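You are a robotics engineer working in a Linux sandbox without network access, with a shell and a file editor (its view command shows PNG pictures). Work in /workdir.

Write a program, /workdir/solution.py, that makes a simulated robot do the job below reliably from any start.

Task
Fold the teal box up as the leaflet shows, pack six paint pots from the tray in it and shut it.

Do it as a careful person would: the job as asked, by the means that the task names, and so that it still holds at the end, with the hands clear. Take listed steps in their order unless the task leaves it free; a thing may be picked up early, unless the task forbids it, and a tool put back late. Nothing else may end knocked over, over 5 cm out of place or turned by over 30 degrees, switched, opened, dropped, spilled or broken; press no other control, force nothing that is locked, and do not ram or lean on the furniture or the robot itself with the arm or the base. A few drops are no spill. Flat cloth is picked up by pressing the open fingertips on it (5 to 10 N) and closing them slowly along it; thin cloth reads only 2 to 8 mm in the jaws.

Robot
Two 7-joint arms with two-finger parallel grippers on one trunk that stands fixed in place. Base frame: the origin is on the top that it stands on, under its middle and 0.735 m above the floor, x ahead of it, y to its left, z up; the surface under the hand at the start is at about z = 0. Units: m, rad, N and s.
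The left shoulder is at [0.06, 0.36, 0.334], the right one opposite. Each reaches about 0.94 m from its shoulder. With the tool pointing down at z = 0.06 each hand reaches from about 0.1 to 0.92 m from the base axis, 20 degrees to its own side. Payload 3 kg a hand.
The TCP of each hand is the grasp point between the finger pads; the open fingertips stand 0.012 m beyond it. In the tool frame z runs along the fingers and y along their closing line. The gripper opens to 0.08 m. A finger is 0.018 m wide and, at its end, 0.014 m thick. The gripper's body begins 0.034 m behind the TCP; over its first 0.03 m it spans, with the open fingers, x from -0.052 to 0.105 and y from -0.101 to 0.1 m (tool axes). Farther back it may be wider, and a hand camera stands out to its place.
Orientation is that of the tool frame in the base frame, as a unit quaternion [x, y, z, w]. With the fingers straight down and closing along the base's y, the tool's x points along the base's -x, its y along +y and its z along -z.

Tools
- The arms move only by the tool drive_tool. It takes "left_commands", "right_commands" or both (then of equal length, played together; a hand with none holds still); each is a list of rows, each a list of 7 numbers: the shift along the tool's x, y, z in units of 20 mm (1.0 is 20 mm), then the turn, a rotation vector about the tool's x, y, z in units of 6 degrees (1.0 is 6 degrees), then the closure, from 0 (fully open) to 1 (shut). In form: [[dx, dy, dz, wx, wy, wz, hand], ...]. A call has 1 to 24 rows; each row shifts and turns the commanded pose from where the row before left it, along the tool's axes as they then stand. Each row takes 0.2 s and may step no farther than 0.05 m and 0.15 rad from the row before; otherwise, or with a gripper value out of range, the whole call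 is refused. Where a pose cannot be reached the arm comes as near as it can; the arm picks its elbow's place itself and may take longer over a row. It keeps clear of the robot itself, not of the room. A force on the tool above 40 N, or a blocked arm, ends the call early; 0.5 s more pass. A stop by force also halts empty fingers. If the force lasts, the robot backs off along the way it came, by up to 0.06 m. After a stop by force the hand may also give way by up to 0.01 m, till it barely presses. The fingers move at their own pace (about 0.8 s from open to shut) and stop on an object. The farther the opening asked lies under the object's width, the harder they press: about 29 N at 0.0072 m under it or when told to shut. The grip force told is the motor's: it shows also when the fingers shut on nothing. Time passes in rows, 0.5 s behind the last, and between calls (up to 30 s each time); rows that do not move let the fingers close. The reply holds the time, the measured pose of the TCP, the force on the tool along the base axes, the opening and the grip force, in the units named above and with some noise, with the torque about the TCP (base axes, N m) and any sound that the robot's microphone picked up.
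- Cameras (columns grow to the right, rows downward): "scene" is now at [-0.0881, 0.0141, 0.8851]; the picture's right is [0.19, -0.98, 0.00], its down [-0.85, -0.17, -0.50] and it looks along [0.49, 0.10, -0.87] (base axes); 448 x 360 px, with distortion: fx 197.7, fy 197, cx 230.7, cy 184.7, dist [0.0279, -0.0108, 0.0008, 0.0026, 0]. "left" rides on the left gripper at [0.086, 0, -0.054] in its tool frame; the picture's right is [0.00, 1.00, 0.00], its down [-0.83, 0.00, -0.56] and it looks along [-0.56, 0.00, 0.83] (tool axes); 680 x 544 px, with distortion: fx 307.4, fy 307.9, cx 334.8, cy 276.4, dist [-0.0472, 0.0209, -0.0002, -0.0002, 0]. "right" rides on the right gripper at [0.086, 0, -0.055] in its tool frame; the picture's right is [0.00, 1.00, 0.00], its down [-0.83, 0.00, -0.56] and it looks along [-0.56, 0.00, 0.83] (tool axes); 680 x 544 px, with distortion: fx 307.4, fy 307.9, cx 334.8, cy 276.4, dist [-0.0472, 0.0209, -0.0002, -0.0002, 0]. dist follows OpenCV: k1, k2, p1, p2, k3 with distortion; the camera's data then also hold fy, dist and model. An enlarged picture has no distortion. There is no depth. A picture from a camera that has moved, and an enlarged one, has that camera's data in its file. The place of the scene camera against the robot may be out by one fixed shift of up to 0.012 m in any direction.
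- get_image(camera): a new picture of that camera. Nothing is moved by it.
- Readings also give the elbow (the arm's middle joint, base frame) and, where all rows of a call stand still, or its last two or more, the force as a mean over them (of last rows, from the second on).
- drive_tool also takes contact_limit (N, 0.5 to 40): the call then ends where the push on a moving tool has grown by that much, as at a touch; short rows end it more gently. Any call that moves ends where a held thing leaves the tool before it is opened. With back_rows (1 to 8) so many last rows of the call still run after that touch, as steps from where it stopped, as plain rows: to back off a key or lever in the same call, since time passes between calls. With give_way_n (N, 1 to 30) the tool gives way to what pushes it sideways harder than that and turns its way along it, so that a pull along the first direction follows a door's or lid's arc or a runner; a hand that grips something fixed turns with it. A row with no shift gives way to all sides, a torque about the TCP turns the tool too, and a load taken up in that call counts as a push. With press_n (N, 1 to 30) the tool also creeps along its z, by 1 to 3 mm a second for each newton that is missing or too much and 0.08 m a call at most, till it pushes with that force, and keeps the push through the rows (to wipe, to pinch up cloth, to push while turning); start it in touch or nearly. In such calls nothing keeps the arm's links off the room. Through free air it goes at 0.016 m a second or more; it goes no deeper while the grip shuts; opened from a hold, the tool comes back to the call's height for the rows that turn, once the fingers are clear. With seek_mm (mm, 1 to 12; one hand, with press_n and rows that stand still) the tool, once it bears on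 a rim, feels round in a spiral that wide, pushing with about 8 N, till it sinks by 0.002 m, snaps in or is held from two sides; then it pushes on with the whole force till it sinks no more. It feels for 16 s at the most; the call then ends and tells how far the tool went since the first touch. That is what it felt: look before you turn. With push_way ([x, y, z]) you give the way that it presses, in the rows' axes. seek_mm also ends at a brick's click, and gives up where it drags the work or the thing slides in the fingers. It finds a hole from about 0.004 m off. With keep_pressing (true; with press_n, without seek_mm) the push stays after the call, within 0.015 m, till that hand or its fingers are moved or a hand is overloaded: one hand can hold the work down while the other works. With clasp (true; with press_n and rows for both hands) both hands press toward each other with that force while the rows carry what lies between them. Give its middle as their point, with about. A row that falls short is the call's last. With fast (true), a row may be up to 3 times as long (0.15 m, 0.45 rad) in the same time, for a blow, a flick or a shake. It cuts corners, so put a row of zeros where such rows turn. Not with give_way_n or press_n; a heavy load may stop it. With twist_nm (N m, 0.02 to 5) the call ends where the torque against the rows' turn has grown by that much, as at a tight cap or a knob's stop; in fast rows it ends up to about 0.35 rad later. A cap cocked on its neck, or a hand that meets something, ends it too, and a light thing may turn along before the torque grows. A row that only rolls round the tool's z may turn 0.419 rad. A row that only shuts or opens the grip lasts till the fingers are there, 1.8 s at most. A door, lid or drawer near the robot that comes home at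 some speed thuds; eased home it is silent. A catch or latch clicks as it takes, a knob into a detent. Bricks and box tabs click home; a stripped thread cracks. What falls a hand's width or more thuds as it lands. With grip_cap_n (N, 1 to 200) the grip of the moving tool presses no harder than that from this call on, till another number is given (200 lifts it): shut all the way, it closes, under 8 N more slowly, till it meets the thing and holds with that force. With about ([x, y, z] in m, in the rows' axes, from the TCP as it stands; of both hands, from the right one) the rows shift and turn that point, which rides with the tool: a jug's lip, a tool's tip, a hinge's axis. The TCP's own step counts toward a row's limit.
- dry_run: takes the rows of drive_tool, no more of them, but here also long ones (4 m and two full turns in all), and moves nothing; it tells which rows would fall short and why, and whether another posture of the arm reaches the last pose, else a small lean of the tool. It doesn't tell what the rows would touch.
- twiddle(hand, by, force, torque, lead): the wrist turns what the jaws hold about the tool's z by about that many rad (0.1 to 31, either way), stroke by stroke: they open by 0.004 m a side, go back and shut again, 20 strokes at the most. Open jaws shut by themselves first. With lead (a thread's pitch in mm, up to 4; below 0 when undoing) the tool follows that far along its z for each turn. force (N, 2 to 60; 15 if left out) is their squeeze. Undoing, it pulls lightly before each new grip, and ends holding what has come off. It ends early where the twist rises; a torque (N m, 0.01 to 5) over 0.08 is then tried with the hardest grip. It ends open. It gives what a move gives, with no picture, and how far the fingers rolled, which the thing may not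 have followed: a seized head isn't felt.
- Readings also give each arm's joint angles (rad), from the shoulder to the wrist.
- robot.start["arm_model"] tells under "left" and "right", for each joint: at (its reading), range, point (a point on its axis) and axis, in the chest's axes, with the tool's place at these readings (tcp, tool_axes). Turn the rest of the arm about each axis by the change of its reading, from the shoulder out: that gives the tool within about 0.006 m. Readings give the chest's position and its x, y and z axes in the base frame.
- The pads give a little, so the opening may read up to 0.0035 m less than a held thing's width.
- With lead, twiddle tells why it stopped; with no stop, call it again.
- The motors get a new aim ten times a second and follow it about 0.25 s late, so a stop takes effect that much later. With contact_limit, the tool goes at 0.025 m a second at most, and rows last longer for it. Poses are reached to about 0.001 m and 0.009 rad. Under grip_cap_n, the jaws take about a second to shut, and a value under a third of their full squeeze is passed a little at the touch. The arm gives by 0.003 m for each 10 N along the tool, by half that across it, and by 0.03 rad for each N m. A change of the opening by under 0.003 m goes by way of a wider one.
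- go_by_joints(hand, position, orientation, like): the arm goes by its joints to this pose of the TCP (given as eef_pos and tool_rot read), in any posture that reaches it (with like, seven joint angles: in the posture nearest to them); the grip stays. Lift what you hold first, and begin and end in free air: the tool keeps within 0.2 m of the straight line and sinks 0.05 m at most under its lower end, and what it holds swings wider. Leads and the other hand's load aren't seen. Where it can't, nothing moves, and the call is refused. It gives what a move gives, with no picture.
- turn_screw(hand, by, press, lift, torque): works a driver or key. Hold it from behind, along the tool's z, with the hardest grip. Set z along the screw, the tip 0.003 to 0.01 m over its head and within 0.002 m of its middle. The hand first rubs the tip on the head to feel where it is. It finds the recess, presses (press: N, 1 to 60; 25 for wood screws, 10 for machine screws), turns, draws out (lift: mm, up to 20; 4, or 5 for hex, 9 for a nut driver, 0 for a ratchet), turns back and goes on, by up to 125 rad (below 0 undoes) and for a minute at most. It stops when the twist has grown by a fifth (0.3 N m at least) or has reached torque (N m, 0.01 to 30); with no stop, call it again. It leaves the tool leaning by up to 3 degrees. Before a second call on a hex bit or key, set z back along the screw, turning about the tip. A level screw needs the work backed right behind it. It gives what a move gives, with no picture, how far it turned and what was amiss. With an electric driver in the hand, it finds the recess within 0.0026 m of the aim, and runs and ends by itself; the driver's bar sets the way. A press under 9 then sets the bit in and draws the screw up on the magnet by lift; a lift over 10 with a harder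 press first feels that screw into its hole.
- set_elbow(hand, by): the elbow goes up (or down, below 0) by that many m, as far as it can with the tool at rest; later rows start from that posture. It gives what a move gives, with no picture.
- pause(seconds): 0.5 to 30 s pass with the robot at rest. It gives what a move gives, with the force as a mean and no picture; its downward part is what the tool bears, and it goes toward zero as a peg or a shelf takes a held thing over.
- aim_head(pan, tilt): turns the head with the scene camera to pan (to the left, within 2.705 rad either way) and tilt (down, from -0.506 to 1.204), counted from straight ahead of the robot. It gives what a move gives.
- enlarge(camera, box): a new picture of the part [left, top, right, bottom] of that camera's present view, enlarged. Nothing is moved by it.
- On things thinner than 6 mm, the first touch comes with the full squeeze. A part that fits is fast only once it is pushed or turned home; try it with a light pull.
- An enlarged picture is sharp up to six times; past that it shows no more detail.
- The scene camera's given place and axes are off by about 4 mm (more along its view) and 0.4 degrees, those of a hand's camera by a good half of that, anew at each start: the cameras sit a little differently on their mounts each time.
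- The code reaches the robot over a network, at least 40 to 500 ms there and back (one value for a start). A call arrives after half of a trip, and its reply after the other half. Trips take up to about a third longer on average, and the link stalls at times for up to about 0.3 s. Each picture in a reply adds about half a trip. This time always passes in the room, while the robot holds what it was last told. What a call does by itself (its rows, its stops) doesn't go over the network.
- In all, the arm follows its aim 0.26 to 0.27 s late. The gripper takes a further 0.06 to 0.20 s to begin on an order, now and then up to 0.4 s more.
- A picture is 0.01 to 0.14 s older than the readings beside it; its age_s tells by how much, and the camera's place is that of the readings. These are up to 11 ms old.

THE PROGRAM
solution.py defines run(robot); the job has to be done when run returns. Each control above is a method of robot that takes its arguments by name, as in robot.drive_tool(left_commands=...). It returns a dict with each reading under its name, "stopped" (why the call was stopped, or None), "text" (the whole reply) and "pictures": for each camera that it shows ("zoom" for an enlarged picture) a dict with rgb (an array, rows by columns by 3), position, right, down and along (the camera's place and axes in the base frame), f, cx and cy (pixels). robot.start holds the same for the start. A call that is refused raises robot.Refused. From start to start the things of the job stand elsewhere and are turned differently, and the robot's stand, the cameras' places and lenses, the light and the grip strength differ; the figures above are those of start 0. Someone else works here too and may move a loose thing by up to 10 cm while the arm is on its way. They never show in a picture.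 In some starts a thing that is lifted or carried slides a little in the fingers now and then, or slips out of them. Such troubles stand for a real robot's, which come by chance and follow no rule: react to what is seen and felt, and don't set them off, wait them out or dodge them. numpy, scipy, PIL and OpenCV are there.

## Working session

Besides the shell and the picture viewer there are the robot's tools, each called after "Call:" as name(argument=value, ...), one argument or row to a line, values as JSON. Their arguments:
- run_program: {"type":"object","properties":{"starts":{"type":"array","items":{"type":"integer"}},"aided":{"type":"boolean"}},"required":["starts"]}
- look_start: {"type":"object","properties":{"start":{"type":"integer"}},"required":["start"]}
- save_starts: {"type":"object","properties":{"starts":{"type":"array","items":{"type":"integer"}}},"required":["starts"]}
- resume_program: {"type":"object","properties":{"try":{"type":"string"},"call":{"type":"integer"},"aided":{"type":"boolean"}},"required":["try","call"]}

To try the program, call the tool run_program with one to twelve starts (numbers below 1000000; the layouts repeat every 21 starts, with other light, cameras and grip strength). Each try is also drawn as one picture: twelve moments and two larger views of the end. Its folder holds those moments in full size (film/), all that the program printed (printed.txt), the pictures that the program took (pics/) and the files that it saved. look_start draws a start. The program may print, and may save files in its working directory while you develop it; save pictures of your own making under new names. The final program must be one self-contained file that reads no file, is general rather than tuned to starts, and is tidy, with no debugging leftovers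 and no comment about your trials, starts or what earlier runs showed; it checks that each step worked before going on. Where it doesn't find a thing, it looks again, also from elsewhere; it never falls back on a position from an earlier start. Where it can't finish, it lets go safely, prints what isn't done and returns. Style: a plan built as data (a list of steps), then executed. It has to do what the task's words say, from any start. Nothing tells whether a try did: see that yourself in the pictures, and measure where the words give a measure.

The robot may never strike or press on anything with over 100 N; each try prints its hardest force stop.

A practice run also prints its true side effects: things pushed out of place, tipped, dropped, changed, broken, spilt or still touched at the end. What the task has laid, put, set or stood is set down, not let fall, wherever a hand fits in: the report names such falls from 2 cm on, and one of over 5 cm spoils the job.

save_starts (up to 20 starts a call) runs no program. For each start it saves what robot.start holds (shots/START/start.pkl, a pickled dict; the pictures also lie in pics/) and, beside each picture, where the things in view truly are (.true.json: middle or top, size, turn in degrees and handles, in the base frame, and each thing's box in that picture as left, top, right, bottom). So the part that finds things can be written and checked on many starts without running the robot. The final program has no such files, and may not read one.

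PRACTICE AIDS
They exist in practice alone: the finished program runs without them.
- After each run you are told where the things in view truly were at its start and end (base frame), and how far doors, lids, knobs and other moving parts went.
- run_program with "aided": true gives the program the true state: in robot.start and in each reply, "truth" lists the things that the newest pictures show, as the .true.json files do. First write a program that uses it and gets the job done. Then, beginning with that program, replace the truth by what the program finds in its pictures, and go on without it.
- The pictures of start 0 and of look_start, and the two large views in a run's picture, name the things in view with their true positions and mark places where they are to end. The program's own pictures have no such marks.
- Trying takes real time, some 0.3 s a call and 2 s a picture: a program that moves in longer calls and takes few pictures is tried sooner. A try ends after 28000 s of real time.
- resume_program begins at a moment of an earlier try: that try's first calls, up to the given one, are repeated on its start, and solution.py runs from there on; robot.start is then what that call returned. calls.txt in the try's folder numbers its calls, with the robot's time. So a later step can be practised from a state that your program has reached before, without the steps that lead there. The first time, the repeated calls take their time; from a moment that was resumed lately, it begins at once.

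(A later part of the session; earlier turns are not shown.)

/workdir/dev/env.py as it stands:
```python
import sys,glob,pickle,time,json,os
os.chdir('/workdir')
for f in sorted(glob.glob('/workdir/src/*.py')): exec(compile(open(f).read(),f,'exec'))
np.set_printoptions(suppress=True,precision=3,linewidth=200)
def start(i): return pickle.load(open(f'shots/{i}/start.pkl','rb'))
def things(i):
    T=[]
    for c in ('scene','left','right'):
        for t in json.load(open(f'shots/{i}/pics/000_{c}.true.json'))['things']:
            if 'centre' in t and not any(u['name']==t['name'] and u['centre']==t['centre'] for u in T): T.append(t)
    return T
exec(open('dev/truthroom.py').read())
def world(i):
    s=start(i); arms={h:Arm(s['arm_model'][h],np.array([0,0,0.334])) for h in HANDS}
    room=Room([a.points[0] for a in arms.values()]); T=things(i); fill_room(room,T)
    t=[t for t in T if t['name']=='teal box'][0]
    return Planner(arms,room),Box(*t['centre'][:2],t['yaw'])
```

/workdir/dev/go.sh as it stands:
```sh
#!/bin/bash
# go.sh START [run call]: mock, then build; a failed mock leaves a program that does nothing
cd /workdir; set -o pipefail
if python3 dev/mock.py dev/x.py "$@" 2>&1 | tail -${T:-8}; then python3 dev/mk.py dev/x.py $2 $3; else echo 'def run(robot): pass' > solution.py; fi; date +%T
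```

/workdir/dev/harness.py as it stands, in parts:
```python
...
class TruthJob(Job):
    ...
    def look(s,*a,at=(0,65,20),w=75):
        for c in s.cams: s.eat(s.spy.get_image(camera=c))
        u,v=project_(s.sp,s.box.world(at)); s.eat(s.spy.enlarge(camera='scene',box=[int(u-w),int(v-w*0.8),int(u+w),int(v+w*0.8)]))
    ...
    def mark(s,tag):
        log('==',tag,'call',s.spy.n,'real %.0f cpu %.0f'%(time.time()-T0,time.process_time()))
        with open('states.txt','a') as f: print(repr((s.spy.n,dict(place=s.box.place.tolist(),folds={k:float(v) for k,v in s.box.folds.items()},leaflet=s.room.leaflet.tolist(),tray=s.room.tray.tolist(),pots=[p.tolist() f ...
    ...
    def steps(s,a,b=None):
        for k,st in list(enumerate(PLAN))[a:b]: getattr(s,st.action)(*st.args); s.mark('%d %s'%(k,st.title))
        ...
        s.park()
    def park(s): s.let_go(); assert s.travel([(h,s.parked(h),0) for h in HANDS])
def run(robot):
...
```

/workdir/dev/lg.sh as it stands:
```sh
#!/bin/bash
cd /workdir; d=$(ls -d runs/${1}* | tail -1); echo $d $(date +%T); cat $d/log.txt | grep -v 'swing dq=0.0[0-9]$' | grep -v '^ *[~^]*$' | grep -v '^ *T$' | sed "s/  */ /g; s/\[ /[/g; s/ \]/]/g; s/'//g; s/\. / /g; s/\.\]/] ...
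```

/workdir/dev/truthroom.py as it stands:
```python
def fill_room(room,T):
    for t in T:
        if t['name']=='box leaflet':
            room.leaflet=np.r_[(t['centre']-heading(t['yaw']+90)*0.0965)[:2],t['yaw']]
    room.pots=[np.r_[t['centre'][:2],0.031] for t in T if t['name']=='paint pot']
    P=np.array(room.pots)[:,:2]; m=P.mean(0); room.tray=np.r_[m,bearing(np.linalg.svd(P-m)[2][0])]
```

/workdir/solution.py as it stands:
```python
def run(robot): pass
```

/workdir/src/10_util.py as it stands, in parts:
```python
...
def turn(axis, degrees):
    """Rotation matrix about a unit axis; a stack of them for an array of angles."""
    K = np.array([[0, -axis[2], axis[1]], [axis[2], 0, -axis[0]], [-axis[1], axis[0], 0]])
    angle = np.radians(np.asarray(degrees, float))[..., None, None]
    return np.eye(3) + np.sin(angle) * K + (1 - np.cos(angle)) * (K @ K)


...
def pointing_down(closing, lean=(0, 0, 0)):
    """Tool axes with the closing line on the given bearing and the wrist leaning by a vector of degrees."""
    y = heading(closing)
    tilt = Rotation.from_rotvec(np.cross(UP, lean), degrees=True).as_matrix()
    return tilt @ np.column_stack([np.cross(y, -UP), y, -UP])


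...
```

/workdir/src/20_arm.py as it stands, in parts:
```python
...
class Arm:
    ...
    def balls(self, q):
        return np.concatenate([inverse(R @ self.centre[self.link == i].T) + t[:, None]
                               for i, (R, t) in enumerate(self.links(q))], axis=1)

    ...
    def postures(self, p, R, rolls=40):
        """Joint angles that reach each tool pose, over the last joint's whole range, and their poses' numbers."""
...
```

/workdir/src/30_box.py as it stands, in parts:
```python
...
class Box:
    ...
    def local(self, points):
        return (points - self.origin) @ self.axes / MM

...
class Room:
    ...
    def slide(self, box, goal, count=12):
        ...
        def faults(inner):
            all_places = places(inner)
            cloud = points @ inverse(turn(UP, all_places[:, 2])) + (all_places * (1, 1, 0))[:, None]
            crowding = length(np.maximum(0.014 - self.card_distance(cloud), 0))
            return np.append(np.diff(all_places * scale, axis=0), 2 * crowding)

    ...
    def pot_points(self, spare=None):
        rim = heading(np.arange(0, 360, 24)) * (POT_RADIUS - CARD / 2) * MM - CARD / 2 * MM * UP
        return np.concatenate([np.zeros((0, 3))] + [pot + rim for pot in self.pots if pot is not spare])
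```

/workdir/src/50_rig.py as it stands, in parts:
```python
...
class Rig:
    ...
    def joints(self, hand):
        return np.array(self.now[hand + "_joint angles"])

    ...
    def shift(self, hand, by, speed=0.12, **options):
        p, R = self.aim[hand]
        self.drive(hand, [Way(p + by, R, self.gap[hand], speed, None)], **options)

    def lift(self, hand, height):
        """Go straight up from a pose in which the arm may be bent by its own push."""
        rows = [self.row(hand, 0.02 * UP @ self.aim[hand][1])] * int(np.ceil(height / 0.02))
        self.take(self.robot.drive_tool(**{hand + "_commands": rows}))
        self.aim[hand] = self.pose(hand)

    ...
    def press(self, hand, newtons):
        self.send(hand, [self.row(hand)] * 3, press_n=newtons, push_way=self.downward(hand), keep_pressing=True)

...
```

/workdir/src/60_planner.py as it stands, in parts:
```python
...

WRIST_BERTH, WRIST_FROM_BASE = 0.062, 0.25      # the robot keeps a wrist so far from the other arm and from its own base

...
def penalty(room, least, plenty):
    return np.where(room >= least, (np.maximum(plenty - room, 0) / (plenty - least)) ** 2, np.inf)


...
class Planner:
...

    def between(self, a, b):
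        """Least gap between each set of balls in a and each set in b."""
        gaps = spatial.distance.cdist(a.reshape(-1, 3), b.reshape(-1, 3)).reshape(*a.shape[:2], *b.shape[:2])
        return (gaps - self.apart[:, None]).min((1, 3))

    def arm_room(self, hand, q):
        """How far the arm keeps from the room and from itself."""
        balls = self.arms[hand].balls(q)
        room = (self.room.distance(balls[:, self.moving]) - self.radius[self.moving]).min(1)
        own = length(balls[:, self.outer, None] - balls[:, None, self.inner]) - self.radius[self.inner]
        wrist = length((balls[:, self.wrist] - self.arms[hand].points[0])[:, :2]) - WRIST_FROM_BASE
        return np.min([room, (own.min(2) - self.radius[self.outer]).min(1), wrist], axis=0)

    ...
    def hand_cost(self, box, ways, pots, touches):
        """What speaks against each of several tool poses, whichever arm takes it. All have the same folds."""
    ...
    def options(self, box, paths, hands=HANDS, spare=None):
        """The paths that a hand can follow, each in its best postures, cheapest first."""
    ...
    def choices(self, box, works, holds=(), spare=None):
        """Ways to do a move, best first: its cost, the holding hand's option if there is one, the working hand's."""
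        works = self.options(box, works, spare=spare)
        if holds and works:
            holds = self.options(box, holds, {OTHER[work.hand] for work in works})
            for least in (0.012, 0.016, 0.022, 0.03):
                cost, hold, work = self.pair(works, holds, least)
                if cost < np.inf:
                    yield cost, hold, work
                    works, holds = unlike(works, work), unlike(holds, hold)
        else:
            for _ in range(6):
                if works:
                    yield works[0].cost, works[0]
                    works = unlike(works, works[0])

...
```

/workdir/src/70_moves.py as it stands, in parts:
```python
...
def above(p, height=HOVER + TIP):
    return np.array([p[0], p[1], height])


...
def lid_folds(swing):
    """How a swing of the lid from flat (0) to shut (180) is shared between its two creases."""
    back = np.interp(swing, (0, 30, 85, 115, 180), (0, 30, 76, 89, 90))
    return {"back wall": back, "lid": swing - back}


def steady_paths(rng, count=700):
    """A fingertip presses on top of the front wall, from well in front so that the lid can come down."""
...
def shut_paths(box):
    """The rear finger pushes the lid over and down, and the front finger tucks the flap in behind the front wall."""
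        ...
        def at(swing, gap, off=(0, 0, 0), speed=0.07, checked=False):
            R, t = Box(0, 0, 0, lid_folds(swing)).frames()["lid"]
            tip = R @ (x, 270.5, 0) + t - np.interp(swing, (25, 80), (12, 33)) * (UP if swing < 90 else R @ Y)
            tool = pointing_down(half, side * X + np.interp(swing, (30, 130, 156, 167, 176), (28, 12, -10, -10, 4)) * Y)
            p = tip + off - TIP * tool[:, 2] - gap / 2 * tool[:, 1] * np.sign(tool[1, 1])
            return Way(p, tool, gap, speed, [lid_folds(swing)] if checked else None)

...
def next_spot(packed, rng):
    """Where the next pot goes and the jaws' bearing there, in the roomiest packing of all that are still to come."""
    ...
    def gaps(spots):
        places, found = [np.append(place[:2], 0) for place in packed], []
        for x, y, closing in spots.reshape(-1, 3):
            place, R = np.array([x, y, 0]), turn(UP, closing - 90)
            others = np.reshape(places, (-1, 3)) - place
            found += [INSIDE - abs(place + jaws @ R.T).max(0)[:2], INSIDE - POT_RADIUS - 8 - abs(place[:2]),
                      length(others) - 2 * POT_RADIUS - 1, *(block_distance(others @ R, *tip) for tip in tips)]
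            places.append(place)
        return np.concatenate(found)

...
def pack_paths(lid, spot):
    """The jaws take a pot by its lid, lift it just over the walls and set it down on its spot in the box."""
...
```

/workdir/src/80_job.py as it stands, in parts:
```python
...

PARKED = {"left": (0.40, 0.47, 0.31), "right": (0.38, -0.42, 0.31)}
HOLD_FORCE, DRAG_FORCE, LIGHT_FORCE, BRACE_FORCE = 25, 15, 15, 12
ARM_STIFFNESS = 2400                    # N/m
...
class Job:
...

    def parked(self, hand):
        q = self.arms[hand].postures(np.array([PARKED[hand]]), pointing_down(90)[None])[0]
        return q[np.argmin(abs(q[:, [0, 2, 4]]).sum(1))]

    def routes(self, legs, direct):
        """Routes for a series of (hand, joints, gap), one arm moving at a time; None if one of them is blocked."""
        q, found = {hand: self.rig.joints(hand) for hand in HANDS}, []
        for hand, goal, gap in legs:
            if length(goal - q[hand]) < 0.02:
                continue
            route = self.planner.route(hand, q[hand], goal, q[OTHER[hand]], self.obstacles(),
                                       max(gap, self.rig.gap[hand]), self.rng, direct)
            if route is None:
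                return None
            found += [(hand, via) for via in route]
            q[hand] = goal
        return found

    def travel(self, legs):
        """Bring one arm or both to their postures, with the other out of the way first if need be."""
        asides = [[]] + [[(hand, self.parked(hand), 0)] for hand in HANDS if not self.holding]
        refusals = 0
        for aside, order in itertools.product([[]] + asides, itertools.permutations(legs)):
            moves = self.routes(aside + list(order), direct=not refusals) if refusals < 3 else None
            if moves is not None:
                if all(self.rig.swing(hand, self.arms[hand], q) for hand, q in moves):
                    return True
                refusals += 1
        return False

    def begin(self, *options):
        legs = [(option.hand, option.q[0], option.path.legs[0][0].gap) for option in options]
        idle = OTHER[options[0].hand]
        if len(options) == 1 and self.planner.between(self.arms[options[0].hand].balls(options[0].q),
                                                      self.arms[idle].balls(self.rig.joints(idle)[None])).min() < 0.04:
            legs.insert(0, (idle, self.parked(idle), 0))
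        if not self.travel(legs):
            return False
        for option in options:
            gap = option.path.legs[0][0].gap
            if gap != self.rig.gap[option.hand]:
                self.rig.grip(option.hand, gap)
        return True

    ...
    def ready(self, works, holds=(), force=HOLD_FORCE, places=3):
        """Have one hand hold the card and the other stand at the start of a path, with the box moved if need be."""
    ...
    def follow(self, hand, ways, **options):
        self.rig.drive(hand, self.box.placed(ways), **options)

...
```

```bash
cd /workdir; sed -i 's/all_places \* scale/all_places * PLACE_SCALE/' src/30_box.py; cat > dev/x.py <<'E'
def shut(j):
    r=j.rig
    h,(down,over,shut)=j.ready(shut_paths(j.box),steady_paths(j.rng),12)
    box=j.box; j.cams=(OTHER[h],)
    def L():
        j.look(); j.box=box
    j.follow(h,down+over[:4]); L(); j.follow(h,over[4:9]); L(); j.follow(h,over[9:]); L()
    o=OTHER[h]; j.holding=None; r.shift(o,j.box.axes@(0,-0.002,0.012)); r.shift(o,j.box.axes@(0,-0.04,0)); L(); j.mark('half')
    for w in shut: j.follow(h,[w]); L()
    r.press(h,15); L(); r.lift(h,0.02); L(); r.lift(h,0.06); L()
    if hasattr(j,'spy'): j.spy.pause(seconds=20); L()
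def main(j): j.steps(15,-1); shut(j)
E
T=60 dev/go.sh 11 049 314
```

```text
 r c0.05 p[ 30. 143.] cam-85 lean[ 3. -9.] gap0  l c0.33 p[-12. 334.] cam180 lean[-15.  -0.] gap0 
 r c0.38 p[-33. 142.] cam-65 lean[ 10. -17.] gap0  l c0.37 p[  0. 319.] cam90 lean[-0. 15.] gap0 
== 15 fold up the flap t=50 calls 23 cpu 6 [  0.224   0.098 -43.   ]
   carry r c0.02 p[-78.  35.] cam-87 lean[-0. -0.] gap0 
== 16 bring the box between the arms t=61 calls 30 cpu 7 [ 0.37  0.12 -2.  ]
 r c0.69 p[ 60. -73.] cam52 lean[-2. 11.] gap80  l c0.68 p[-84.  64.] cam-90 lean[-0. 27.] gap78 
== 17 crease the left back ear t=86 calls 40 cpu 8 [ 0.37  0.12 -2.  ]
 r c0.38 p[-70. -37.] cam-80 lean[24. -2.] gap80  l c0.42 p[84. 61.] cam90 lean[-0. 15.] gap78 
== 18 crease the right back ear t=108 calls 49 cpu 9 [ 0.37  0.12 -2.  ]
 r c1.07 p[-46. -83.] cam-148 lean[-10.  -6.] gap0  l c0.19 p[ 80. 218.] cam90 lean[-0. 29.] gap0 
== 19 raise the back wall t=136 calls 64 cpu 11 [ 0.37  0.12 -2.  ]
 r c0.80 p[-135. -215.] cam70 lean[-0. -0.] gap38 
== 20 pack pot 1 t=161 calls 76 cpu 12 [ 0.37  0.12 -2.  ]
 l c0.89 p[-101. -274.] cam-170 lean[10.  2.] gap38 
== 21 pack pot 2 t=183 calls 87 cpu 13 [ 0.37  0.12 -2.  ]
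 l c0.11 p[-197. -246.] cam-50 lean[-0. -0.] gap38 
== 22 pack pot 3 t=204 calls 97 cpu 14 [ 0.37  0.12 -2.  ]
Traceback (most recent call last):
  File "/workdir/dev/mock.py", line 58, in <module>
    main(j)
    ~~~~^^^
  File "<string>", line 12, in main
  File "/workdir/dev/mock.py", line 36, in steps
    for k,st in list(enumerate(PLAN))[a:b]: getattr(s,st.action)(*st.args); s.mark('%d %s'%(k,st.title))
                                            ~~~~~~~~~~~~~~~~~~~~^^^^^^^^^^
  File "/workdir/src/80_job.py", line 251, in pack
    self.pack_one(next_spot(packed, self.rng))
    ~~~~~~~~~~~~~^^^^^^^^^^^^^^^^^^^^^^^^^^^^^
  File "/workdir/src/80_job.py", line 265, in pack_one
    pot, hand, (down, across, settle, leave) = self.reach_pot(spot)
                                               ~~~~~~~~~~~~~~^^^^^^
  File "/workdir/src/80_job.py", line 262, in reach_pot
    raise Failed("no pot is within reach")
Failed: no pot is within reach
21:20:27
```

```bash
cd /workdir; cat > dev/t15.py <<'E'
exec(open('/workdir/dev/env.py').read())
for i in range(20):
    pl,b=world(i); box=Box(0.37,0.12,-2,{**{n:90 for n in PANELS if n not in('base','lid')},'back wall':22}); out=[]
    for pot in pl.room.pots:
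        r=''
        for h in HANDS:
            for lean in (0,10,20,30,99):
                if lean==99: break
                P=[]
                for take in range(0,360,15):
                  for l in {lean,-lean}:
                    R=pointing_down(take)@turn(Y,l); lid=box.local(pot)
                    P.append(Path([[Way(t-POT_GRASP*UP-TIP*R[:,2],R,54,folds=AS_IT_IS) for t in (above(lid,POT_CARRY),lid)]],0,False))
                o=pl.options(box,P,(h,),spare=pot)
                if o: break
            r+=' %s%d/%d'%(h[0],lean,len({id(x.path) for x in o})) if o else ' -'
        out.append('(%.2f,%.2f)%s'%(*pot[:2],r))
    print(i,' | '.join(out))
E
python3 dev/t15.py
```

```text
0 (0.28,-0.19) l0/24 r0/24 | (0.22,-0.23) l0/24 r10/29 | (0.18,-0.17) l0/24 r0/20 | (0.20,-0.08) l0/24 r0/24 | (0.14,-0.12) l0/18 r0/18 | (0.24,-0.14) l0/24 r0/24
1 (0.21,-0.18) l0/24 r0/24 | (0.21,-0.11) l0/24 r0/24 | (0.13,-0.05) l0/3 r0/3 | (0.14,-0.12) l0/18 r0/18 | (0.20,-0.04) l0/24 r0/24 | (0.15,-0.19) l0/22 r10/25
2 (0.13,-0.17) l0/24 r10/29 | (0.20,-0.18) l0/24 r0/24 | (0.27,-0.20) l0/24 r0/24 | (0.21,-0.12) l0/24 r0/24 | (0.14,-0.10) l0/15 r0/15 | (0.28,-0.13) l0/24 r0/24
3 (0.13,-0.12) l0/18 r0/18 | (0.20,-0.24) l0/19 r10/22 | (0.23,-0.14) l0/24 r0/24 | (0.19,-0.08) l0/24 r0/24 | (0.26,-0.21) l0/24 r0/24 | (0.17,-0.18) l0/24 r10/31
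4 (0.10,-0.15) l0/20 r0/5 | (0.18,-0.09) l0/23 r0/23 | (0.25,-0.11) l0/24 r0/24 | (0.11,-0.08) l0/2 r0/2 | (0.23,-0.18) l0/24 r0/24 | (0.17,-0.16) l0/24 r0/24
5 (0.10,-0.13) l0/15 r0/10 | (0.26,-0.09) l0/24 r0/24 | (0.17,-0.14) l0/24 r0/24 | (0.24,-0.16) l0/24 r0/24 | (0.12,-0.07) l0/2 r0/2 | (0.19,-0.08) l0/22 r0/22
6 (0.12,-0.13) l0/17 r0/17 | (0.20,-0.17) l0/24 r0/24 | (0.18,-0.11) l0/24 r0/24 | (0.07,-0.22) l0/1 r20/4 | (0.14,-0.20) l0/15 r10/18 | (0.05,-0.15) l0/10 r10/12
7 (0.18,-0.12) l0/24 r0/24 | (0.12,-0.16) l0/24 r10/30 | (0.28,-0.14) l0/24 r0/24 | (0.15,-0.21) l0/13 r10/15 | (0.24,-0.09) l0/24 r0/24 | (0.21,-0.18) l0/24 r0/24
8 (0.27,-0.08) l0/24 r0/24 | (0.15,-0.18) l0/24 r10/28 | (0.22,-0.17) l0/24 r0/24 | (0.28,-0.15) l0/24 r0/24 | (0.14,-0.11) l0/17 r0/17 | (0.20,-0.10) l0/24 r0/24
9 (0.26,-0.19) l0/24 r0/24 | (0.20,-0.12) l0/24 r0/24 | (0.27,-0.12) l0/24 r0/24 | (0.13,-0.11) l0/12 r0/12 | (0.19,-0.18) l0/24 r0/20 | (0.12,-0.18) l0/21 r10/27
10 (0.16,-0.21) l0/14 r10/15 | (0.15,-0.14) l0/24 r0/24 | (0.22,-0.21) l0/24 r0/24 | (0.22,-0.14) l0/24 r0/24 | (0.14,-0.07) l0/9 r0/9 | (0.21,-0.07) l0/24 r0/24
11 (0.17,-0.12) l0/23 r0/23 | (0.26,-0.15) l0/24 r0/24 | (0.10,-0.15) l0/23 r10/28 | (0.13,-0.21) l0/8 r10/4 | (0.19,-0.18) l0/24 r0/23 | (0.23,-0.09) l0/24 r0/24
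12 (0.12,-0.06) l10/3 r10/3 | (0.18,-0.13) l0/24 r0/24 | (0.17,-0.20) l0/23 r10/27 | (0.19,-0.06) l0/19 r0/19 | (0.11,-0.20) l0/6 r10/10 | (0.11,-0.13) l0/14 r0/12
13 (0.25,-0.07) l0/24 r0/24 | (0.18,-0.09) l0/22 r0/22 | (0.13,-0.17) l0/24 r10/29 | (0.20,-0.15) l0/24 r0/24 | (0.11,-0.11) l0/9 r0/8 | (0.27,-0.13) l0/24 r0/24
14 (0.11,-0.25) l10/4 r20/5 | (0.17,-0.10) l0/22 r0/22 | (0.18,-0.24) l0/11 r10/10 | (0.10,-0.11) l0/6 r0/6 | (0.11,-0.18) l0/16 r10/20 | (0.17,-0.17) l0/24 r0/22
15 (0.14,-0.12) l0/22 r0/22 | (0.07,-0.12) l0/6 r0/4 | (0.20,-0.20) l0/24 r0/1 | (0.21,-0.13) l0/24 r0/24 | (0.07,-0.19) l0/8 r10/9 | (0.14,-0.19) l0/15 r10/20
16 (0.17,-0.07) l0/12 r0/12 | (0.13,-0.01) l10/5 r10/5 | (0.23,-0.04) l0/24 r0/24 | (0.19,0.02) l0/22 r0/22 | (0.20,-0.13) l0/24 r0/24 | (0.26,-0.10) l0/24 r0/24
17 (0.16,-0.18) l0/24 r10/28 | (0.17,-0.09) l0/17 r0/17 | (0.26,-0.20) l0/24 r0/24 | (0.20,-0.24) l0/21 r10/24 | (0.11,-0.13) l0/17 r0/16 | (0.21,-0.14) l0/24 r0/24
18 (0.18,-0.07) l0/20 r0/20 | (0.16,-0.14) l0/24 r0/24 | (0.20,-0.23) l0/23 r10/26 | (0.24,-0.09) l0/24 r0/24 | (0.22,-0.16) l0/24 r0/24 | (0.14,-0.21) l0/9 r10/11
19 (0.19,-0.06) l0/21 r0/21 | (0.18,-0.16) l0/24 r0/24 | (0.23,-0.21) l0/24 r0/21 | (0.14,-0.11) l0/15 r0/15 | (0.28,-0.17) l0/24 r0/24 | (0.23,-0.12) l0/24 r0/24
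```

```bash
cd /workdir; cat > dev/t16.py <<'E'
exec(open('/workdir/dev/env.py').read())
pl,b=world(11); box=Box(0.37,0.12,-2,{**{n:90 for n in PANELS if n not in('base','lid')},'back wall':22})
rng=np.random.default_rng(0); P=[]
for k in range(6):
    s=next_spot(P,rng); print(s)
    for pot in pl.room.pots[:6]:
        paths=pack_paths(box.local(pot),s); o=pl.options(box,paths,spare=pot)
        keys=[[w for l in p.legs for w in l if w.folds] for p in paths]
        print('  ',pot[:2],[(h,round(min([x.cost for x in o if x.hand==h],default=9),1)) for h in HANDS],[int(np.isfinite(pl.hand_cost(box,ws,pl.room.pot_points(pot),False)).sum()) for ws in zip(*keys)]) if k in(3,4,5) else 0
    P.append(s[:2]); pl.room.pots.append(box.world((*s[:2],30.2)))
E
python3 dev/t16.py
```

```text
[-27.611  37.024 160.   ]
[-49.752  -1.747 110.   ]
[ 1.339  3.028 46.   ]
[-20.805 -35.747 167.   ]
   [ 0.165 -0.119] [('left', 9), ('right', 9)] [216, 216, 216, 216, 216, 216, 0]
   [ 0.257 -0.151] [('left', 9), ('right', 9)] [216, 216, 216, 216, 216, 216, 0]
   [ 0.101 -0.149] [('left', 9), ('right', 9)] [216, 216, 216, 216, 216, 216, 0]
   [ 0.13 -0.21] [('left', 9), ('right', 9)] [216, 216, 216, 216, 216, 216, 0]
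   [ 0.193 -0.181] [('left', 9), ('right', 9)] [216, 216, 216, 216, 216, 216, 0]
   [ 0.228 -0.09 ] [('left', 9), ('right', 9)] [216, 216, 216, 216, 216, 216, 0]
[ 45.561  14.684 116.444]
   [ 0.165 -0.119] [('left', np.float64(0.1)), ('right', 9)] [216, 216, 216, 216, 216, 216, 216]
   [ 0.257 -0.151] [('left', np.float64(0.1)), ('right', np.float64(1.5))] [216, 216, 216, 216, 216, 216, 216]
   [ 0.101 -0.149] [('left', np.float64(0.2)), ('right', 9)] [216, 216, 216, 216, 216, 216, 216]
   [ 0.13 -0.21] [('left', np.float64(0.2)), ('right', 9)] [216, 216, 216, 216, 216, 216, 216]
   [ 0.193 -0.181] [('left', np.float64(0.1)), ('right', 9)] [216, 216, 216, 216, 216, 216, 216]
   [ 0.228 -0.09 ] [('left', np.float64(0.1)), ('right', np.float64(0.8))] [216, 216, 216, 216, 216, 216, 216]
[ 27.232 -34.668  15.665]
   [ 0.165 -0.119] [('left', 9), ('right', 9)] [216, 216, 216, 216, 216, 216, 0]
   [ 0.257 -0.151] [('left', 9), ('right', 9)] [216, 216, 216, 216, 216, 216, 0]
   [ 0.101 -0.149] [('left', 9), ('right', 9)] [216, 216, 216, 216, 216, 216, 0]
   [ 0.13 -0.21] [('left', 9), ('right', 9)] [216, 216, 216, 216, 216, 216, 0]
   [ 0.193 -0.181] [('left', 9), ('right', 9)] [216, 216, 216, 216, 216, 216, 0]
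   [ 0.228 -0.09 ] [('left', 9), ('right', 9)] [216, 216, 216, 216, 216, 216, 0]
```

```bash
cd /workdir; sed -i 's/\*(block_distance(others @ R, \*tip) for tip in tips)/*(block_distance(others @ R, *tip) - POT_RADIUS for tip in tips)/' src/70_moves.py; T=16 dev/go.sh 11 049 314
```

```text
  File "/workdir/dev/mock.py", line 58, in <module>
    main(j)
    ~~~~^^^
  File "<string>", line 12, in main
  File "/workdir/dev/mock.py", line 36, in steps
    for k,st in list(enumerate(PLAN))[a:b]: getattr(s,st.action)(*st.args); s.mark('%d %s'%(k,st.title))
                                            ~~~~~~~~~~~~~~~~~~~~^^^^^^^^^^
  File "/workdir/src/80_job.py", line 251, in pack
    self.pack_one(next_spot(packed, self.rng))
    ~~~~~~~~~~~~~^^^^^^^^^^^^^^^^^^^^^^^^^^^^^
  File "/workdir/src/80_job.py", line 265, in pack_one
    pot, hand, (down, across, settle, leave) = self.reach_pot(spot)
                                               ~~~~~~~~~~~~~~^^^^^^
  File "/workdir/src/80_job.py", line 262, in reach_pot
    raise Failed("no pot is within reach")
Failed: no pot is within reach
21:21:43
```

Call:
resume_program(
  try="049_start11",
  call=314,
  aided=true,
)

```text
start 11: the program ran to its end; ended at 605 s after 0 calls; force stops 0; side effects: none; picture: runs/061_start11/film.png
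truly, at the start (base frame, m): teal box middle [0.196, 0.149, 0.002], turned -61.0 degrees; paint pot middle [0.165, -0.119, 0.018], turned -57.0 degrees; teal box inside top [0.197, 0.15, 0.003], turned -61.0 degrees; paint pot middle [0.257, -0.151, 0.018], turned -55.0 degrees; paint pot middle [0.101, -0.149, 0.018], turned -85.0 degrees; paint pot middle [0.13, -0.21, 0.018], turned -71.0 degrees; paint pot middle [0.193, -0.181, 0.018], turned -83.0 degrees; paint pot middle [0.228, -0.09, 0.018], turned -69.0 degrees; folded blue t-shirt middle [0.326, -0.467, 0.031], turned -89.0 degrees; folded green t-shirt middle [0.328, -0.463, 0.01], turned -91.0 degrees; box leaflet middle [0.641, 0.166, 0.133], turned -101.0 degrees; teal box right lid wing middle [0.421, 0.161, 0.002], turned to 0.0 degrees (shut 90.0, open 0.0); teal box right back ear middle [0.338, 0.103, 0.002], turned to 0.0 degrees (shut 90.0, open 0.0)
truly, at the end (base frame, m): teal box middle [0.226, 0.098, 0.002], turned -42.0 degrees; paint pot middle [0.165, -0.119, 0.018], turned -57.0 degrees; teal box inside top [0.227, 0.099, 0.003], turned -42.0 degrees; paint pot middle [0.257, -0.151, 0.018], turned -55.0 degrees; paint pot middle [0.101, -0.149, 0.018], turned -85.0 degrees; paint pot middle [0.13, -0.21, 0.018], turned -71.0 degrees; paint pot middle [0.193, -0.181, 0.018], turned -83.0 degrees; paint pot middle [0.228, -0.09, 0.018], turned -69.0 degrees; teal box left lid wing middle [0.303, 0.302, 0.021], turned to 86.5 degrees (shut 90.0, open 0.0); teal box right lid wing middle [0.421, 0.194, 0.021], turned to 90.4 degrees (shut 90.0, open 0.0); teal box right back ear middle [0.322, 0.119, 0.027], turned to 74.8 degrees (shut 90.0, open 0.0); teal box lid middle [0.36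, 0.245, 0.002], turned to 0.1 degrees (shut 90.0, open 0.0); teal box back wall middle [0.295, 0.173, 0.002], turned to -0.1 degrees (shut 90.0, open 0.0); teal box left back ear middle [0.239, 0.195, 0.027], turned to 74.7 degrees (shut 90.0, open 0.0); teal box lid flap middle [0.423, 0.313, 0.002], turned to 0.3 degrees (shut 90.0, open 0.0); teal box right side middle [0.289, 0.041, 0.027], turned to 89.8 degrees (shut 90.0, open 0.0)
truly, parts that move: teal box right lid wing turns from 90 (shut) to 0 (open) degrees: 0 at the start, 0 to 167.2 on the way, 90.4 at the end; teal box right back ear turns from 90 (shut) to 0 (open) degrees: 0 at the start, 0 to 75.1 on the way, 74.8 at the end; teal box wall top turns from 90 (shut) to 0 (open) degrees: 87.1 at the start, 87.1 to 87.1 on the way, 87.1 at the end; teal box inner wall turns from 90 (shut) to 0 (open) degrees: 92.1 at the start, 92.1 to 92.1 on the way, 92.1 at the end; teal box front wall turns from 90 (shut) to 0 (open) degrees: 89.4 at the start, 89.4 to 89.4 on the way, 89.4 at the end; teal box right front ear turns from 90 (shut) to 0 (open) degrees: 89.6 at the start, 89.6 to 89.6 on the way, 89.6 at the end; teal box left front ear turns from 90 (shut) to 0 (open) degrees: 89.6 at the start, 89.6 to 89.6 on the way, 89.6 at the end; teal box left back ear turns from 90 (shut) to 0 (open) degrees: 74.8 at the start, 74.7 to 74.8 on the way, 74.7 at the end
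```

```bash
cd /workdir; dev/lg.sh | grep -v '^[0-9]* t.*h-\?[0-9]*$' | cut -c1-170 | tail -90
```

```text
runs/061_start11 21:24:43cat: runs/061_start11/log.txt: No such file or directory
```

```bash
cd /workdir; python3 dev/t16.py | cut -c1-150 | awk 'NR<6||NR>10' | head -20; python3 dev/mock.py dev/x.py 11 049 314 2>&1 | grep -v '^  [ F]' | tail -12
```

```text
[-27.299  37.012 160.   ]
[-51.013   0.679 110.   ]
[-5.781 -0.663 46.   ]
[-29.471 -37.012 167.997]
   [ 0.165 -0.119] [('left', np.float64(0.3)), ('right', 9)] [216, 216, 216, 216, 216, 216, 216]
[ 40.     17.774 120.325]
   [ 0.165 -0.119] [('left', np.float64(0.2)), ('right', 9)] [216, 216, 216, 216, 216, 216, 216]
   [ 0.257 -0.151] [('left', np.float64(0.1)), ('right', np.float64(1.2))] [216, 216, 216, 216, 216, 216, 216]
   [ 0.101 -0.149] [('left', np.float64(0.2)), ('right', 9)] [216, 216, 216, 216, 216, 216, 216]
   [ 0.13 -0.21] [('left', np.float64(0.2)), ('right', 9)] [216, 216, 216, 216, 216, 216, 216]
   [ 0.193 -0.181] [('left', np.float64(0.1)), ('right', 9)] [216, 216, 216, 216, 216, 216, 216]
   [ 0.228 -0.09 ] [('left', np.float64(0.1)), ('right', np.float64(0.8))] [216, 216, 216, 216, 216, 216, 216]
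[ 29.549 -25.847  15.144]
   [ 0.165 -0.119] [('left', np.float64(0.3)), ('right', 9)] [216, 216, 216, 216, 216, 216, 216]
   [ 0.257 -0.151] [('left', np.float64(0.2)), ('right', np.float64(1.4))] [216, 216, 216, 216, 216, 216, 216]
   [ 0.101 -0.149] [('left', np.float64(0.3)), ('right', 9)] [216, 216, 216, 216, 216, 216, 216]
   [ 0.13 -0.21] [('left', np.float64(0.4)), ('right', 9)] [216, 216, 216, 216, 216, 216, 216]
   [ 0.193 -0.181] [('left', np.float64(0.2)), ('right', 9)] [216, 216, 216, 216, 216, 216, 216]
   [ 0.228 -0.09 ] [('left', np.float64(0.2)), ('right', np.float64(0.9))] [216, 216, 216, 216, 216, 216, 216]
 l c0.24 p[-166. -307.] cam70 lean[-0. -0.] gap38 
== 23 pack pot 4 t=224 calls 107 cpu 15 [ 0.37  0.12 -2.  ]
 l c0.19 p[-259. -278.] cam70 lean[-0. -0.] gap38 
== 24 pack pot 5 t=243 calls 117 cpu 16 [ 0.37  0.12 -2.  ]
 l c0.36 p[-228. -338.] cam70 lean[-0. -0.] gap38 NO ROUTE
 l c0.39 p[-228. -338.] cam70 lean[-0. -0.] gap38 NO ROUTE
 l c0.40 p[-228. -338.] cam50 lean[-0. -0.] gap38 NO ROUTE
 l c0.43 p[-228. -338.] cam50 lean[-0. -0.] gap38 NO ROUTE
 l c0.48 p[-228. -338.] cam90 lean[-0. -0.] gap38 NO ROUTE
 l c0.51 p[-228. -338.] cam90 lean[-0. -0.] gap38 NO ROUTE
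Traceback (most recent call last):
Failed: no pot is within reach
```

```bash
cd /workdir; python3 - <<'E'
s=open('src/60_planner.py').read()
s=s.replace('''WRIST_BERTH, WRIST''','''PARKED = {"left": (0.36, 0.50, 0.31), "right": (0.36, -0.48, 0.31)}
WRIST_BERTH, WRIST''',1)
s=s.replace('''
    def between(self''','''        self.parked = {}
        for hand in HANDS:
            q = arms[hand].postures(np.array([PARKED[hand]]), pointing_down(90)[None])[0]
            self.parked[hand] = q[np.argmin(abs(q[:, [0, 2, 4]]).sum(1))]

    def between(self''')
s=s.replace('''        else:
            for _ in range(6):
                if works:''','''        else:
            works = [work._replace(cost=work.cost + penalty(self.berth(work, self.parked[OTHER[work.hand]]), 0.008, 0.045))
                     for work in works[:500]]
            works = sorted((work for work in works if work.cost < np.inf), key=lambda work: work.cost)
            for _ in range(6):
                if works:''')
s=s.replace('''    def arm_room(self''','''    def berth(self, option, other):
        """How far an arm keeps, all along its path, from the other one in a given posture."""
        return self.between(self.arms[option.hand].balls(option.q), self.arms[OTHER[option.hand]].balls(other[None])).min()

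    def arm_room(self''')
open('src/60_planner.py','w').write(s)
s=open('src/80_job.py').read()
s=s.replace('PARKED = {"left": (0.40, 0.47, 0.31), "right": (0.38, -0.42, 0.31)}\n','')
a=s.index("    def parked("); b=s.index("    def routes(")
s=s[:a]+s[b:]
s=s.replace("self.parked(hand)","self.planner.parked[hand]").replace("self.parked(idle)","self.planner.parked[idle]")
a=s.index("        if len(options) == 1 and"); b=s.index("            legs.insert")
s=s[:a]+"        if len(options) == 1 and self.planner.berth(options[0], self.rig.joints(idle)) < 0.04:\n"+s[b:]
open('src/80_job.py','w').write(s)
E
sed -i 's/s.parked(h)/s.planner.parked[h]/' dev/mock.py dev/harness.py;  T=16 dev/go.sh 11 049 314
```

```text
 l c1.14 p[-228. -336.] cam70 lean[3. 9.] gap38 
== 25 pack pot 6 t=266 calls 129 cpu 18 [ 0.37  0.12 -2.  ]
Traceback (most recent call last):
  File "/workdir/dev/mock.py", line 58, in <module>
    main(j)
    ~~~~^^^
  File "<string>", line 12, in main
  File "<string>", line 3, in shut
  File "/workdir/src/80_job.py", line 85, in ready
    self.move_box(self.better_place(works, holds))
                  ~~~~~~~~~~~~~~~~~^^^^^^^^^^^^^^
  File "/workdir/dev/mock.py", line 32, in better_place
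    p=super().better_place(*a); print('   BETTER',p); return p
  File "/workdir/src/80_job.py", line 78, in better_place
    raise Failed("out of the arms' reach")
Failed: out of the arms' reach
21:26:09
```

```bash
cd /workdir; sed -i 's/return {"back wall": back, "lid": swing - back}/return {"back wall": back, "lid": swing - back, "lid flap": 90}/; s/np.interp(swing, (25, 80), (12, 33))/np.interp(swing, (25, 60, 100), (10, 20, 33))/' src/70_moves.py;  T=3 dev/go.sh 11 049 314
```

```text
== 25 pack pot 6 t=266 calls 129 cpu 17 [ 0.37  0.12 -2.  ]
 r c0.88 p[-74. -65.] cam-138 lean[-31. -33.] gap0  l c0.50 p[ 34. 232.] cam-2 lean[10. 27.] gap70 
== half t=297 calls 143 cpu 19 [ 0.37  0.12 -2.  ]
21:26:53
```

Call:
resume_program(
  try="049_start11",
  call=314,
  aided=true,
)

```text
start 11: the program ran to its end; ended at 951 s after 254 calls; force stops 1, the hardest at 47 N; side effects: paint box front is still touched; paint box roll is still touched; paint box lid is still touched; paint box flap is still touched; picture: runs/062_start11/film.png
truly, at the start (base frame, m): teal box middle [0.196, 0.149, 0.002], turned -61.0 degrees; paint pot middle [0.165, -0.119, 0.018], turned -57.0 degrees; teal box inside top [0.197, 0.15, 0.003], turned -61.0 degrees; paint pot middle [0.257, -0.151, 0.018], turned -55.0 degrees; paint pot middle [0.101, -0.149, 0.018], turned -85.0 degrees; paint pot middle [0.13, -0.21, 0.018], turned -71.0 degrees; paint pot middle [0.193, -0.181, 0.018], turned -83.0 degrees; paint pot middle [0.228, -0.09, 0.018], turned -69.0 degrees; folded blue t-shirt middle [0.326, -0.467, 0.031], turned -89.0 degrees; folded green t-shirt middle [0.328, -0.463, 0.01], turned -91.0 degrees; box leaflet middle [0.641, 0.166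, 0.133], turned -101.0 degrees; teal box right lid wing middle [0.421, 0.161, 0.002], turned to 0.0 degrees (shut 90.0, open 0.0); teal box right back ear middle [0.338, 0.103, 0.002], turned to 0.0 degrees (shut 90.0, open 0.0)
truly, at the end (base frame, m): teal box middle [0.374, 0.119, 0.001], turned -4.0 degrees; paint pot middle [0.349, 0.157, 0.016], turned -70.0 degrees; teal box inside top [0.374, 0.121, 0.003], turned -4.0 degrees; paint pot middle [0.322, 0.123, 0.016], turned -47.0 degrees; paint pot middle [0.367, 0.119, 0.016], turned -73.0 degrees; paint pot middle [0.342, 0.084, 0.017], turned -77.0 degrees; paint pot middle [0.414, 0.135, 0.016], turned -126.0 degrees; paint pot middle [0.401, 0.092, 0.016], turned -37.0 degrees; teal box lid flap middle [0.371, 0.075, 0.147], turned to 66.3 degrees (shut 90.0, open 0.0); teal box left front ear middle [0.314, 0.05, 0.028], turned to 90.1 degrees (shut 90.0, open 0.0); teal box wall top middle [0.369, 0.047, 0.053], turned to 86.3 degrees (shut 90.0, open 0.0); teal box front wall middle [0.369, 0.043, 0.027], turned to 90.5 degrees (shut 90.0, open 0.0); teal box inner wall middle [0.37, 0.05, 0.028], turned to 92.9 degrees (shut 90.0, open 0.0); teal box lid middle [0.375, 0.145, 0.103], turned to 44.0 degrees (shut 90.0, open 0.0); teal box right lid wing middle [0.454, 0.124, 0.092], turned to 89.7 degrees (shut 90.0, open 0.0); teal box left side middle [0.29, 0.124, 0.027], turned to 89.1 degrees (shut 90.0, open 0.0)
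truly, parts that move: teal box right lid wing turns from 90 (shut) to 0 (open) degrees: 0 at the start, 0 to 90.4 on the way, 89.7 at the end; teal box right back ear turns from 90 (shut) to 0 (open) degrees: 0 at the start, 0 to 172 on the way, 92.8 at the end; teal box left lid wing turns from 90 (shut) to 0 (open) degrees: 86.5 at the start, 86.4 to 86.5 on the way, 86.4 at the end; teal box lid turns from 90 (shut) to 0 (open) degrees: 0.1 at the start, -0.6 to 44 on the way, 44 at the end; teal box back wall turns from 90 (shut) to 0 (open) degrees: -0.1 at the start, -0.2 to 19.5 on the way, 19.5 at the end; teal box left back ear turns from 90 (shut) to 0 (open) degrees: 74.7 at the start, 74.7 to 172 on the way, 92.8 at the end; teal box lid flap turns from 90 (shut) to 0 (open) degrees: 0.3 at the start, -0.1 to 115.7 on the way, 66.3 at the end; teal box right side turns from 90 (shut) to 0 (open) degrees: 89.8 at the start, 88.9 to 89.8 on the way, 89.1 at the end
```

```bash
cd /workdir; dev/lg.sh | grep -v '^[0-9]* t.*h-\?[0-9]*$' | cut -c1-170 | uniq | tail -90
```

```text
runs/062_start11 21:37:28
 opt r c0.05 p[30 143] cam-85 lean[3 -9] gap0
 opt l c0.33 p[-12 334] cam180 lean[-15 -0] gap0
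 T @[0.226 0.098 -42] RBE=75 RLW=90 LBE=75 LLW=86 RS=90
 T @[0.227 0.097 -42] FLAP=26
 opt r c0.37 p[91 130] cam-111 lean[-17 -15] gap80
 opt l c0.36 p[10 326] cam-136 lean[-0 15] gap0
 T @[0.227 0.097 -42] FLAP=59
== 15 fold up the flap call 349 real 90 cpu 7
 opt r c0.03 p[-78 34] cam-87 lean[-0 -0] gap0
 T @[0.227 0.097 -42] LS=90 WT=87 IW=92 FW=89
 T @[0.227 0.097 -42] LFE=90
 T @[0.371 0.12 -2]
== 16 bring the box between the arms call 362 real 116 cpu 8
 opt r c0.71 p[60 -73] cam52 lean[-2 11] gap80
 opt l c0.68 p[-84 64] cam-90 lean[-0 27] gap78
364 t682 l swing dq=0.10
 T @[0.371 0.12 -2] RFE=90
 T @[0.371 0.121 -2] LBE=93
== 17 crease the left back ear call 378 real 153 cpu 9
 opt r c0.38 p[-70 -37] cam-80 lean[24 -2] gap80
 opt l c0.43 p[84 61] cam90 lean[-0 15] gap78
 T @[0.372 0.121 -2] RBE=93
== 18 crease the right back ear call 393 real 187 cpu 11
 opt r c1.07 p[-46 -83] cam-148 lean[-10 -6] gap0
 opt l c0.19 p[80 218] cam90 lean[-0 29] gap0
394 t730 r swing dq=0.15
 T @[0.371 0.121 -2]
== 19 raise the back wall call 414 real 231 cpu 12
 pots [[-104.0, -276.0], [-197.0, -247.0], [-167.0, -308.0], [-260.0, -279.0], [-229.0, -339.0], [-136.0, -216.0]]
 opt r c0.80 p[-136 -216] cam70 lean[-0 -0] gap38
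419 REFUSED go_by_joints it found no way there; nothing moved
421 REFUSED go_by_joints it found no way there; nothing moved
423 REFUSED go_by_joints it found no way there; nothing moved
 opt r c0.88 p[-136 -216] cam-50 lean[-0 -0] gap38
424 REFUSED go_by_joints it found no way there; nothing moved
426 REFUSED go_by_joints it found no way there; nothing moved
428 REFUSED go_by_joints it found no way there; nothing moved
 opt r c0.89 p[-136 -216] cam-10 lean[-0 -0] gap38
429 REFUSED go_by_joints it found no way there; nothing moved
431 REFUSED go_by_joints it found no way there; nothing moved
433 REFUSED go_by_joints it found no way there; nothing moved
 opt r c0.96 p[-136 -216] cam-110 lean[-0 -0] gap38
434 REFUSED go_by_joints it found no way there; nothing moved
435 REFUSED go_by_joints it found no way there; nothing moved
437 REFUSED go_by_joints it found no way there; nothing moved
 opt l c1.01 p[-136 -218] cam70 lean[-3 -9] gap38
 pots [[-104.0, -276.0], [-197.0, -247.0], [-167.0, -308.0], [-260.0, -279.0], [-229.0, -339.0], [-136.0, -216.0]]
450 t804 l [-27.3 34.1 30.7] F [-0.5 0.2 -0.3] M o36.6 h-0 stopped in row 6 (left hand): the force on the tool changed by as much as was asked; the commanded pose now lie
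 T @[0.371 0.121 -2] BW=20
 pots [[-167.0, -308.0], [-260.0, -279.0], [-104.0, -276.0], [-229.0, -339.0], [-26.0, 37.0], [-197.0, -247.0]]
== 20 pack pot 1 call 456 real 291 cpu 15
 pots [[-167.0, -308.0], [-260.0, -279.0], [-104.0, -276.0], [-229.0, -339.0], [-26.0, 37.0], [-197.0, -247.0]]
 opt l c0.81 p[-102 -275] cam-170 lean[10 2] gap38
 pots [[-167.0, -308.0], [-260.0, -279.0], [-104.0, -276.0], [-229.0, -339.0], [-26.0, 37.0], [-197.0, -247.0]]
 pots [[-167.0, -308.0], [-260.0, -279.0], [-229.0, -339.0], [-52.0, 1.0], [-26.0, 37.0], [-197.0, -247.0]]
== 21 pack pot 2 call 475 real 331 cpu 16
 pots [[-167.0, -308.0], [-260.0, -279.0], [-229.0, -339.0], [-52.0, 1.0], [-26.0, 37.0], [-197.0, -247.0]]
 opt l c0.07 p[-197 -247] cam-30 lean[-0 -0] gap38
 pots [[-167.0, -308.0], [-260.0, -279.0], [-229.0, -339.0], [-52.0, 1.0], [-26.0, 37.0], [-197.0, -247.0]]
 pots [[-229.0, -339.0], [-167.0, -308.0], [-52.0, 1.0], [-6.0, -0.0], [-26.0, 37.0], [-260.0, -279.0]]
== 22 pack pot 3 call 494 real 376 cpu 17
 pots [[-229.0, -339.0], [-167.0, -308.0], [-52.0, 1.0], [-6.0, -0.0], [-26.0, 37.0], [-260.0, -279.0]]
 opt l c0.23 p[-167 -308] cam70 lean[-0 -0] gap38
 pots [[-229.0, -339.0], [-167.0, -308.0], [-52.0, 1.0], [-6.0, -0.0], [-26.0, 37.0], [-260.0, -279.0]]
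507 t873 l [-29.1 -36.7 30.6] F [-0.5 0.6 -0.4] M o36.4 h-0 stopped in row 6 (left hand): the force on the tool changed by as much as was asked; the commanded pose now li
 pots [[-260.0, -279.0], [-29.0, -37.0], [-52.0, 1.0], [-6.0, -0.0], [-26.0, 37.0], [-229.0, -339.0]]
== 23 pack pot 4 call 513 real 417 cpu 18
 pots [[-260.0, -279.0], [-29.0, -37.0], [-52.0, 1.0], [-6.0, -0.0], [-26.0, 37.0], [-229.0, -339.0]]
 opt l c0.27 p[-260 -279] cam70 lean[-0 -0] gap38
 pots [[-260.0, -279.0], [-29.0, -37.0], [-52.0, 1.0], [-6.0, -0.0], [-26.0, 37.0], [-229.0, -339.0]]
 pots [[-29.0, -37.0], [-52.0, 1.0], [-6.0, -0.0], [-26.0, 37.0], [40.0, 18.0], [-229.0, -339.0]]
== 24 pack pot 5 call 532 real 456 cpu 19
 pots [[-29.0, -37.0], [-52.0, 1.0], [-6.0, -0.0], [-26.0, 37.0], [40.0, 18.0], [-229.0, -339.0]]
 opt l c1.30 p[-229 -337] cam70 lean[3 9] gap38
 pots [[-29.0, -37.0], [-52.0, 1.0], [-6.0, -0.0], [-26.0, 37.0], [40.0, 18.0], [-229.0, -339.0]]
 pots [[-6.0, -0.0], [40.0, 18.0], [-29.0, -37.0], [-26.0, 37.0], [-52.0, 1.0], [30.0, -25.0]]
== 25 pack pot 6 call 551 real 496 cpu 20
 opt r c0.42 p[-58 -84] cam-132 lean[-29 -20] gap0
 opt l c0.71 p[34 235] cam-2 lean[10 27] gap70
 T @[0.372 0.12 -3] FLAP=47 LID=12
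 T @[0.372 0.12 -3] FLAP=57 LID=16
568 t951 l [33.6 -36.5 142.1] F [-1.2 4.7 13.7] M o61.1 h6 stopped in row 10 (left hand): the force on the tool passed its limit at 47 N (the readings are from after the 
ol(**{hand + "_commands": rows[i:i + 24]}, **options),
 may_stop="contact_limit" in options)
 File "solution.py", line 427, in take
 raise Failed(reply["stopped"])
<run_path>.Failed: stopped in row 10 (left hand): the force on the tool passed its limit at 47 N (the readings are from after the stop); the commanded pose is now the mea
```

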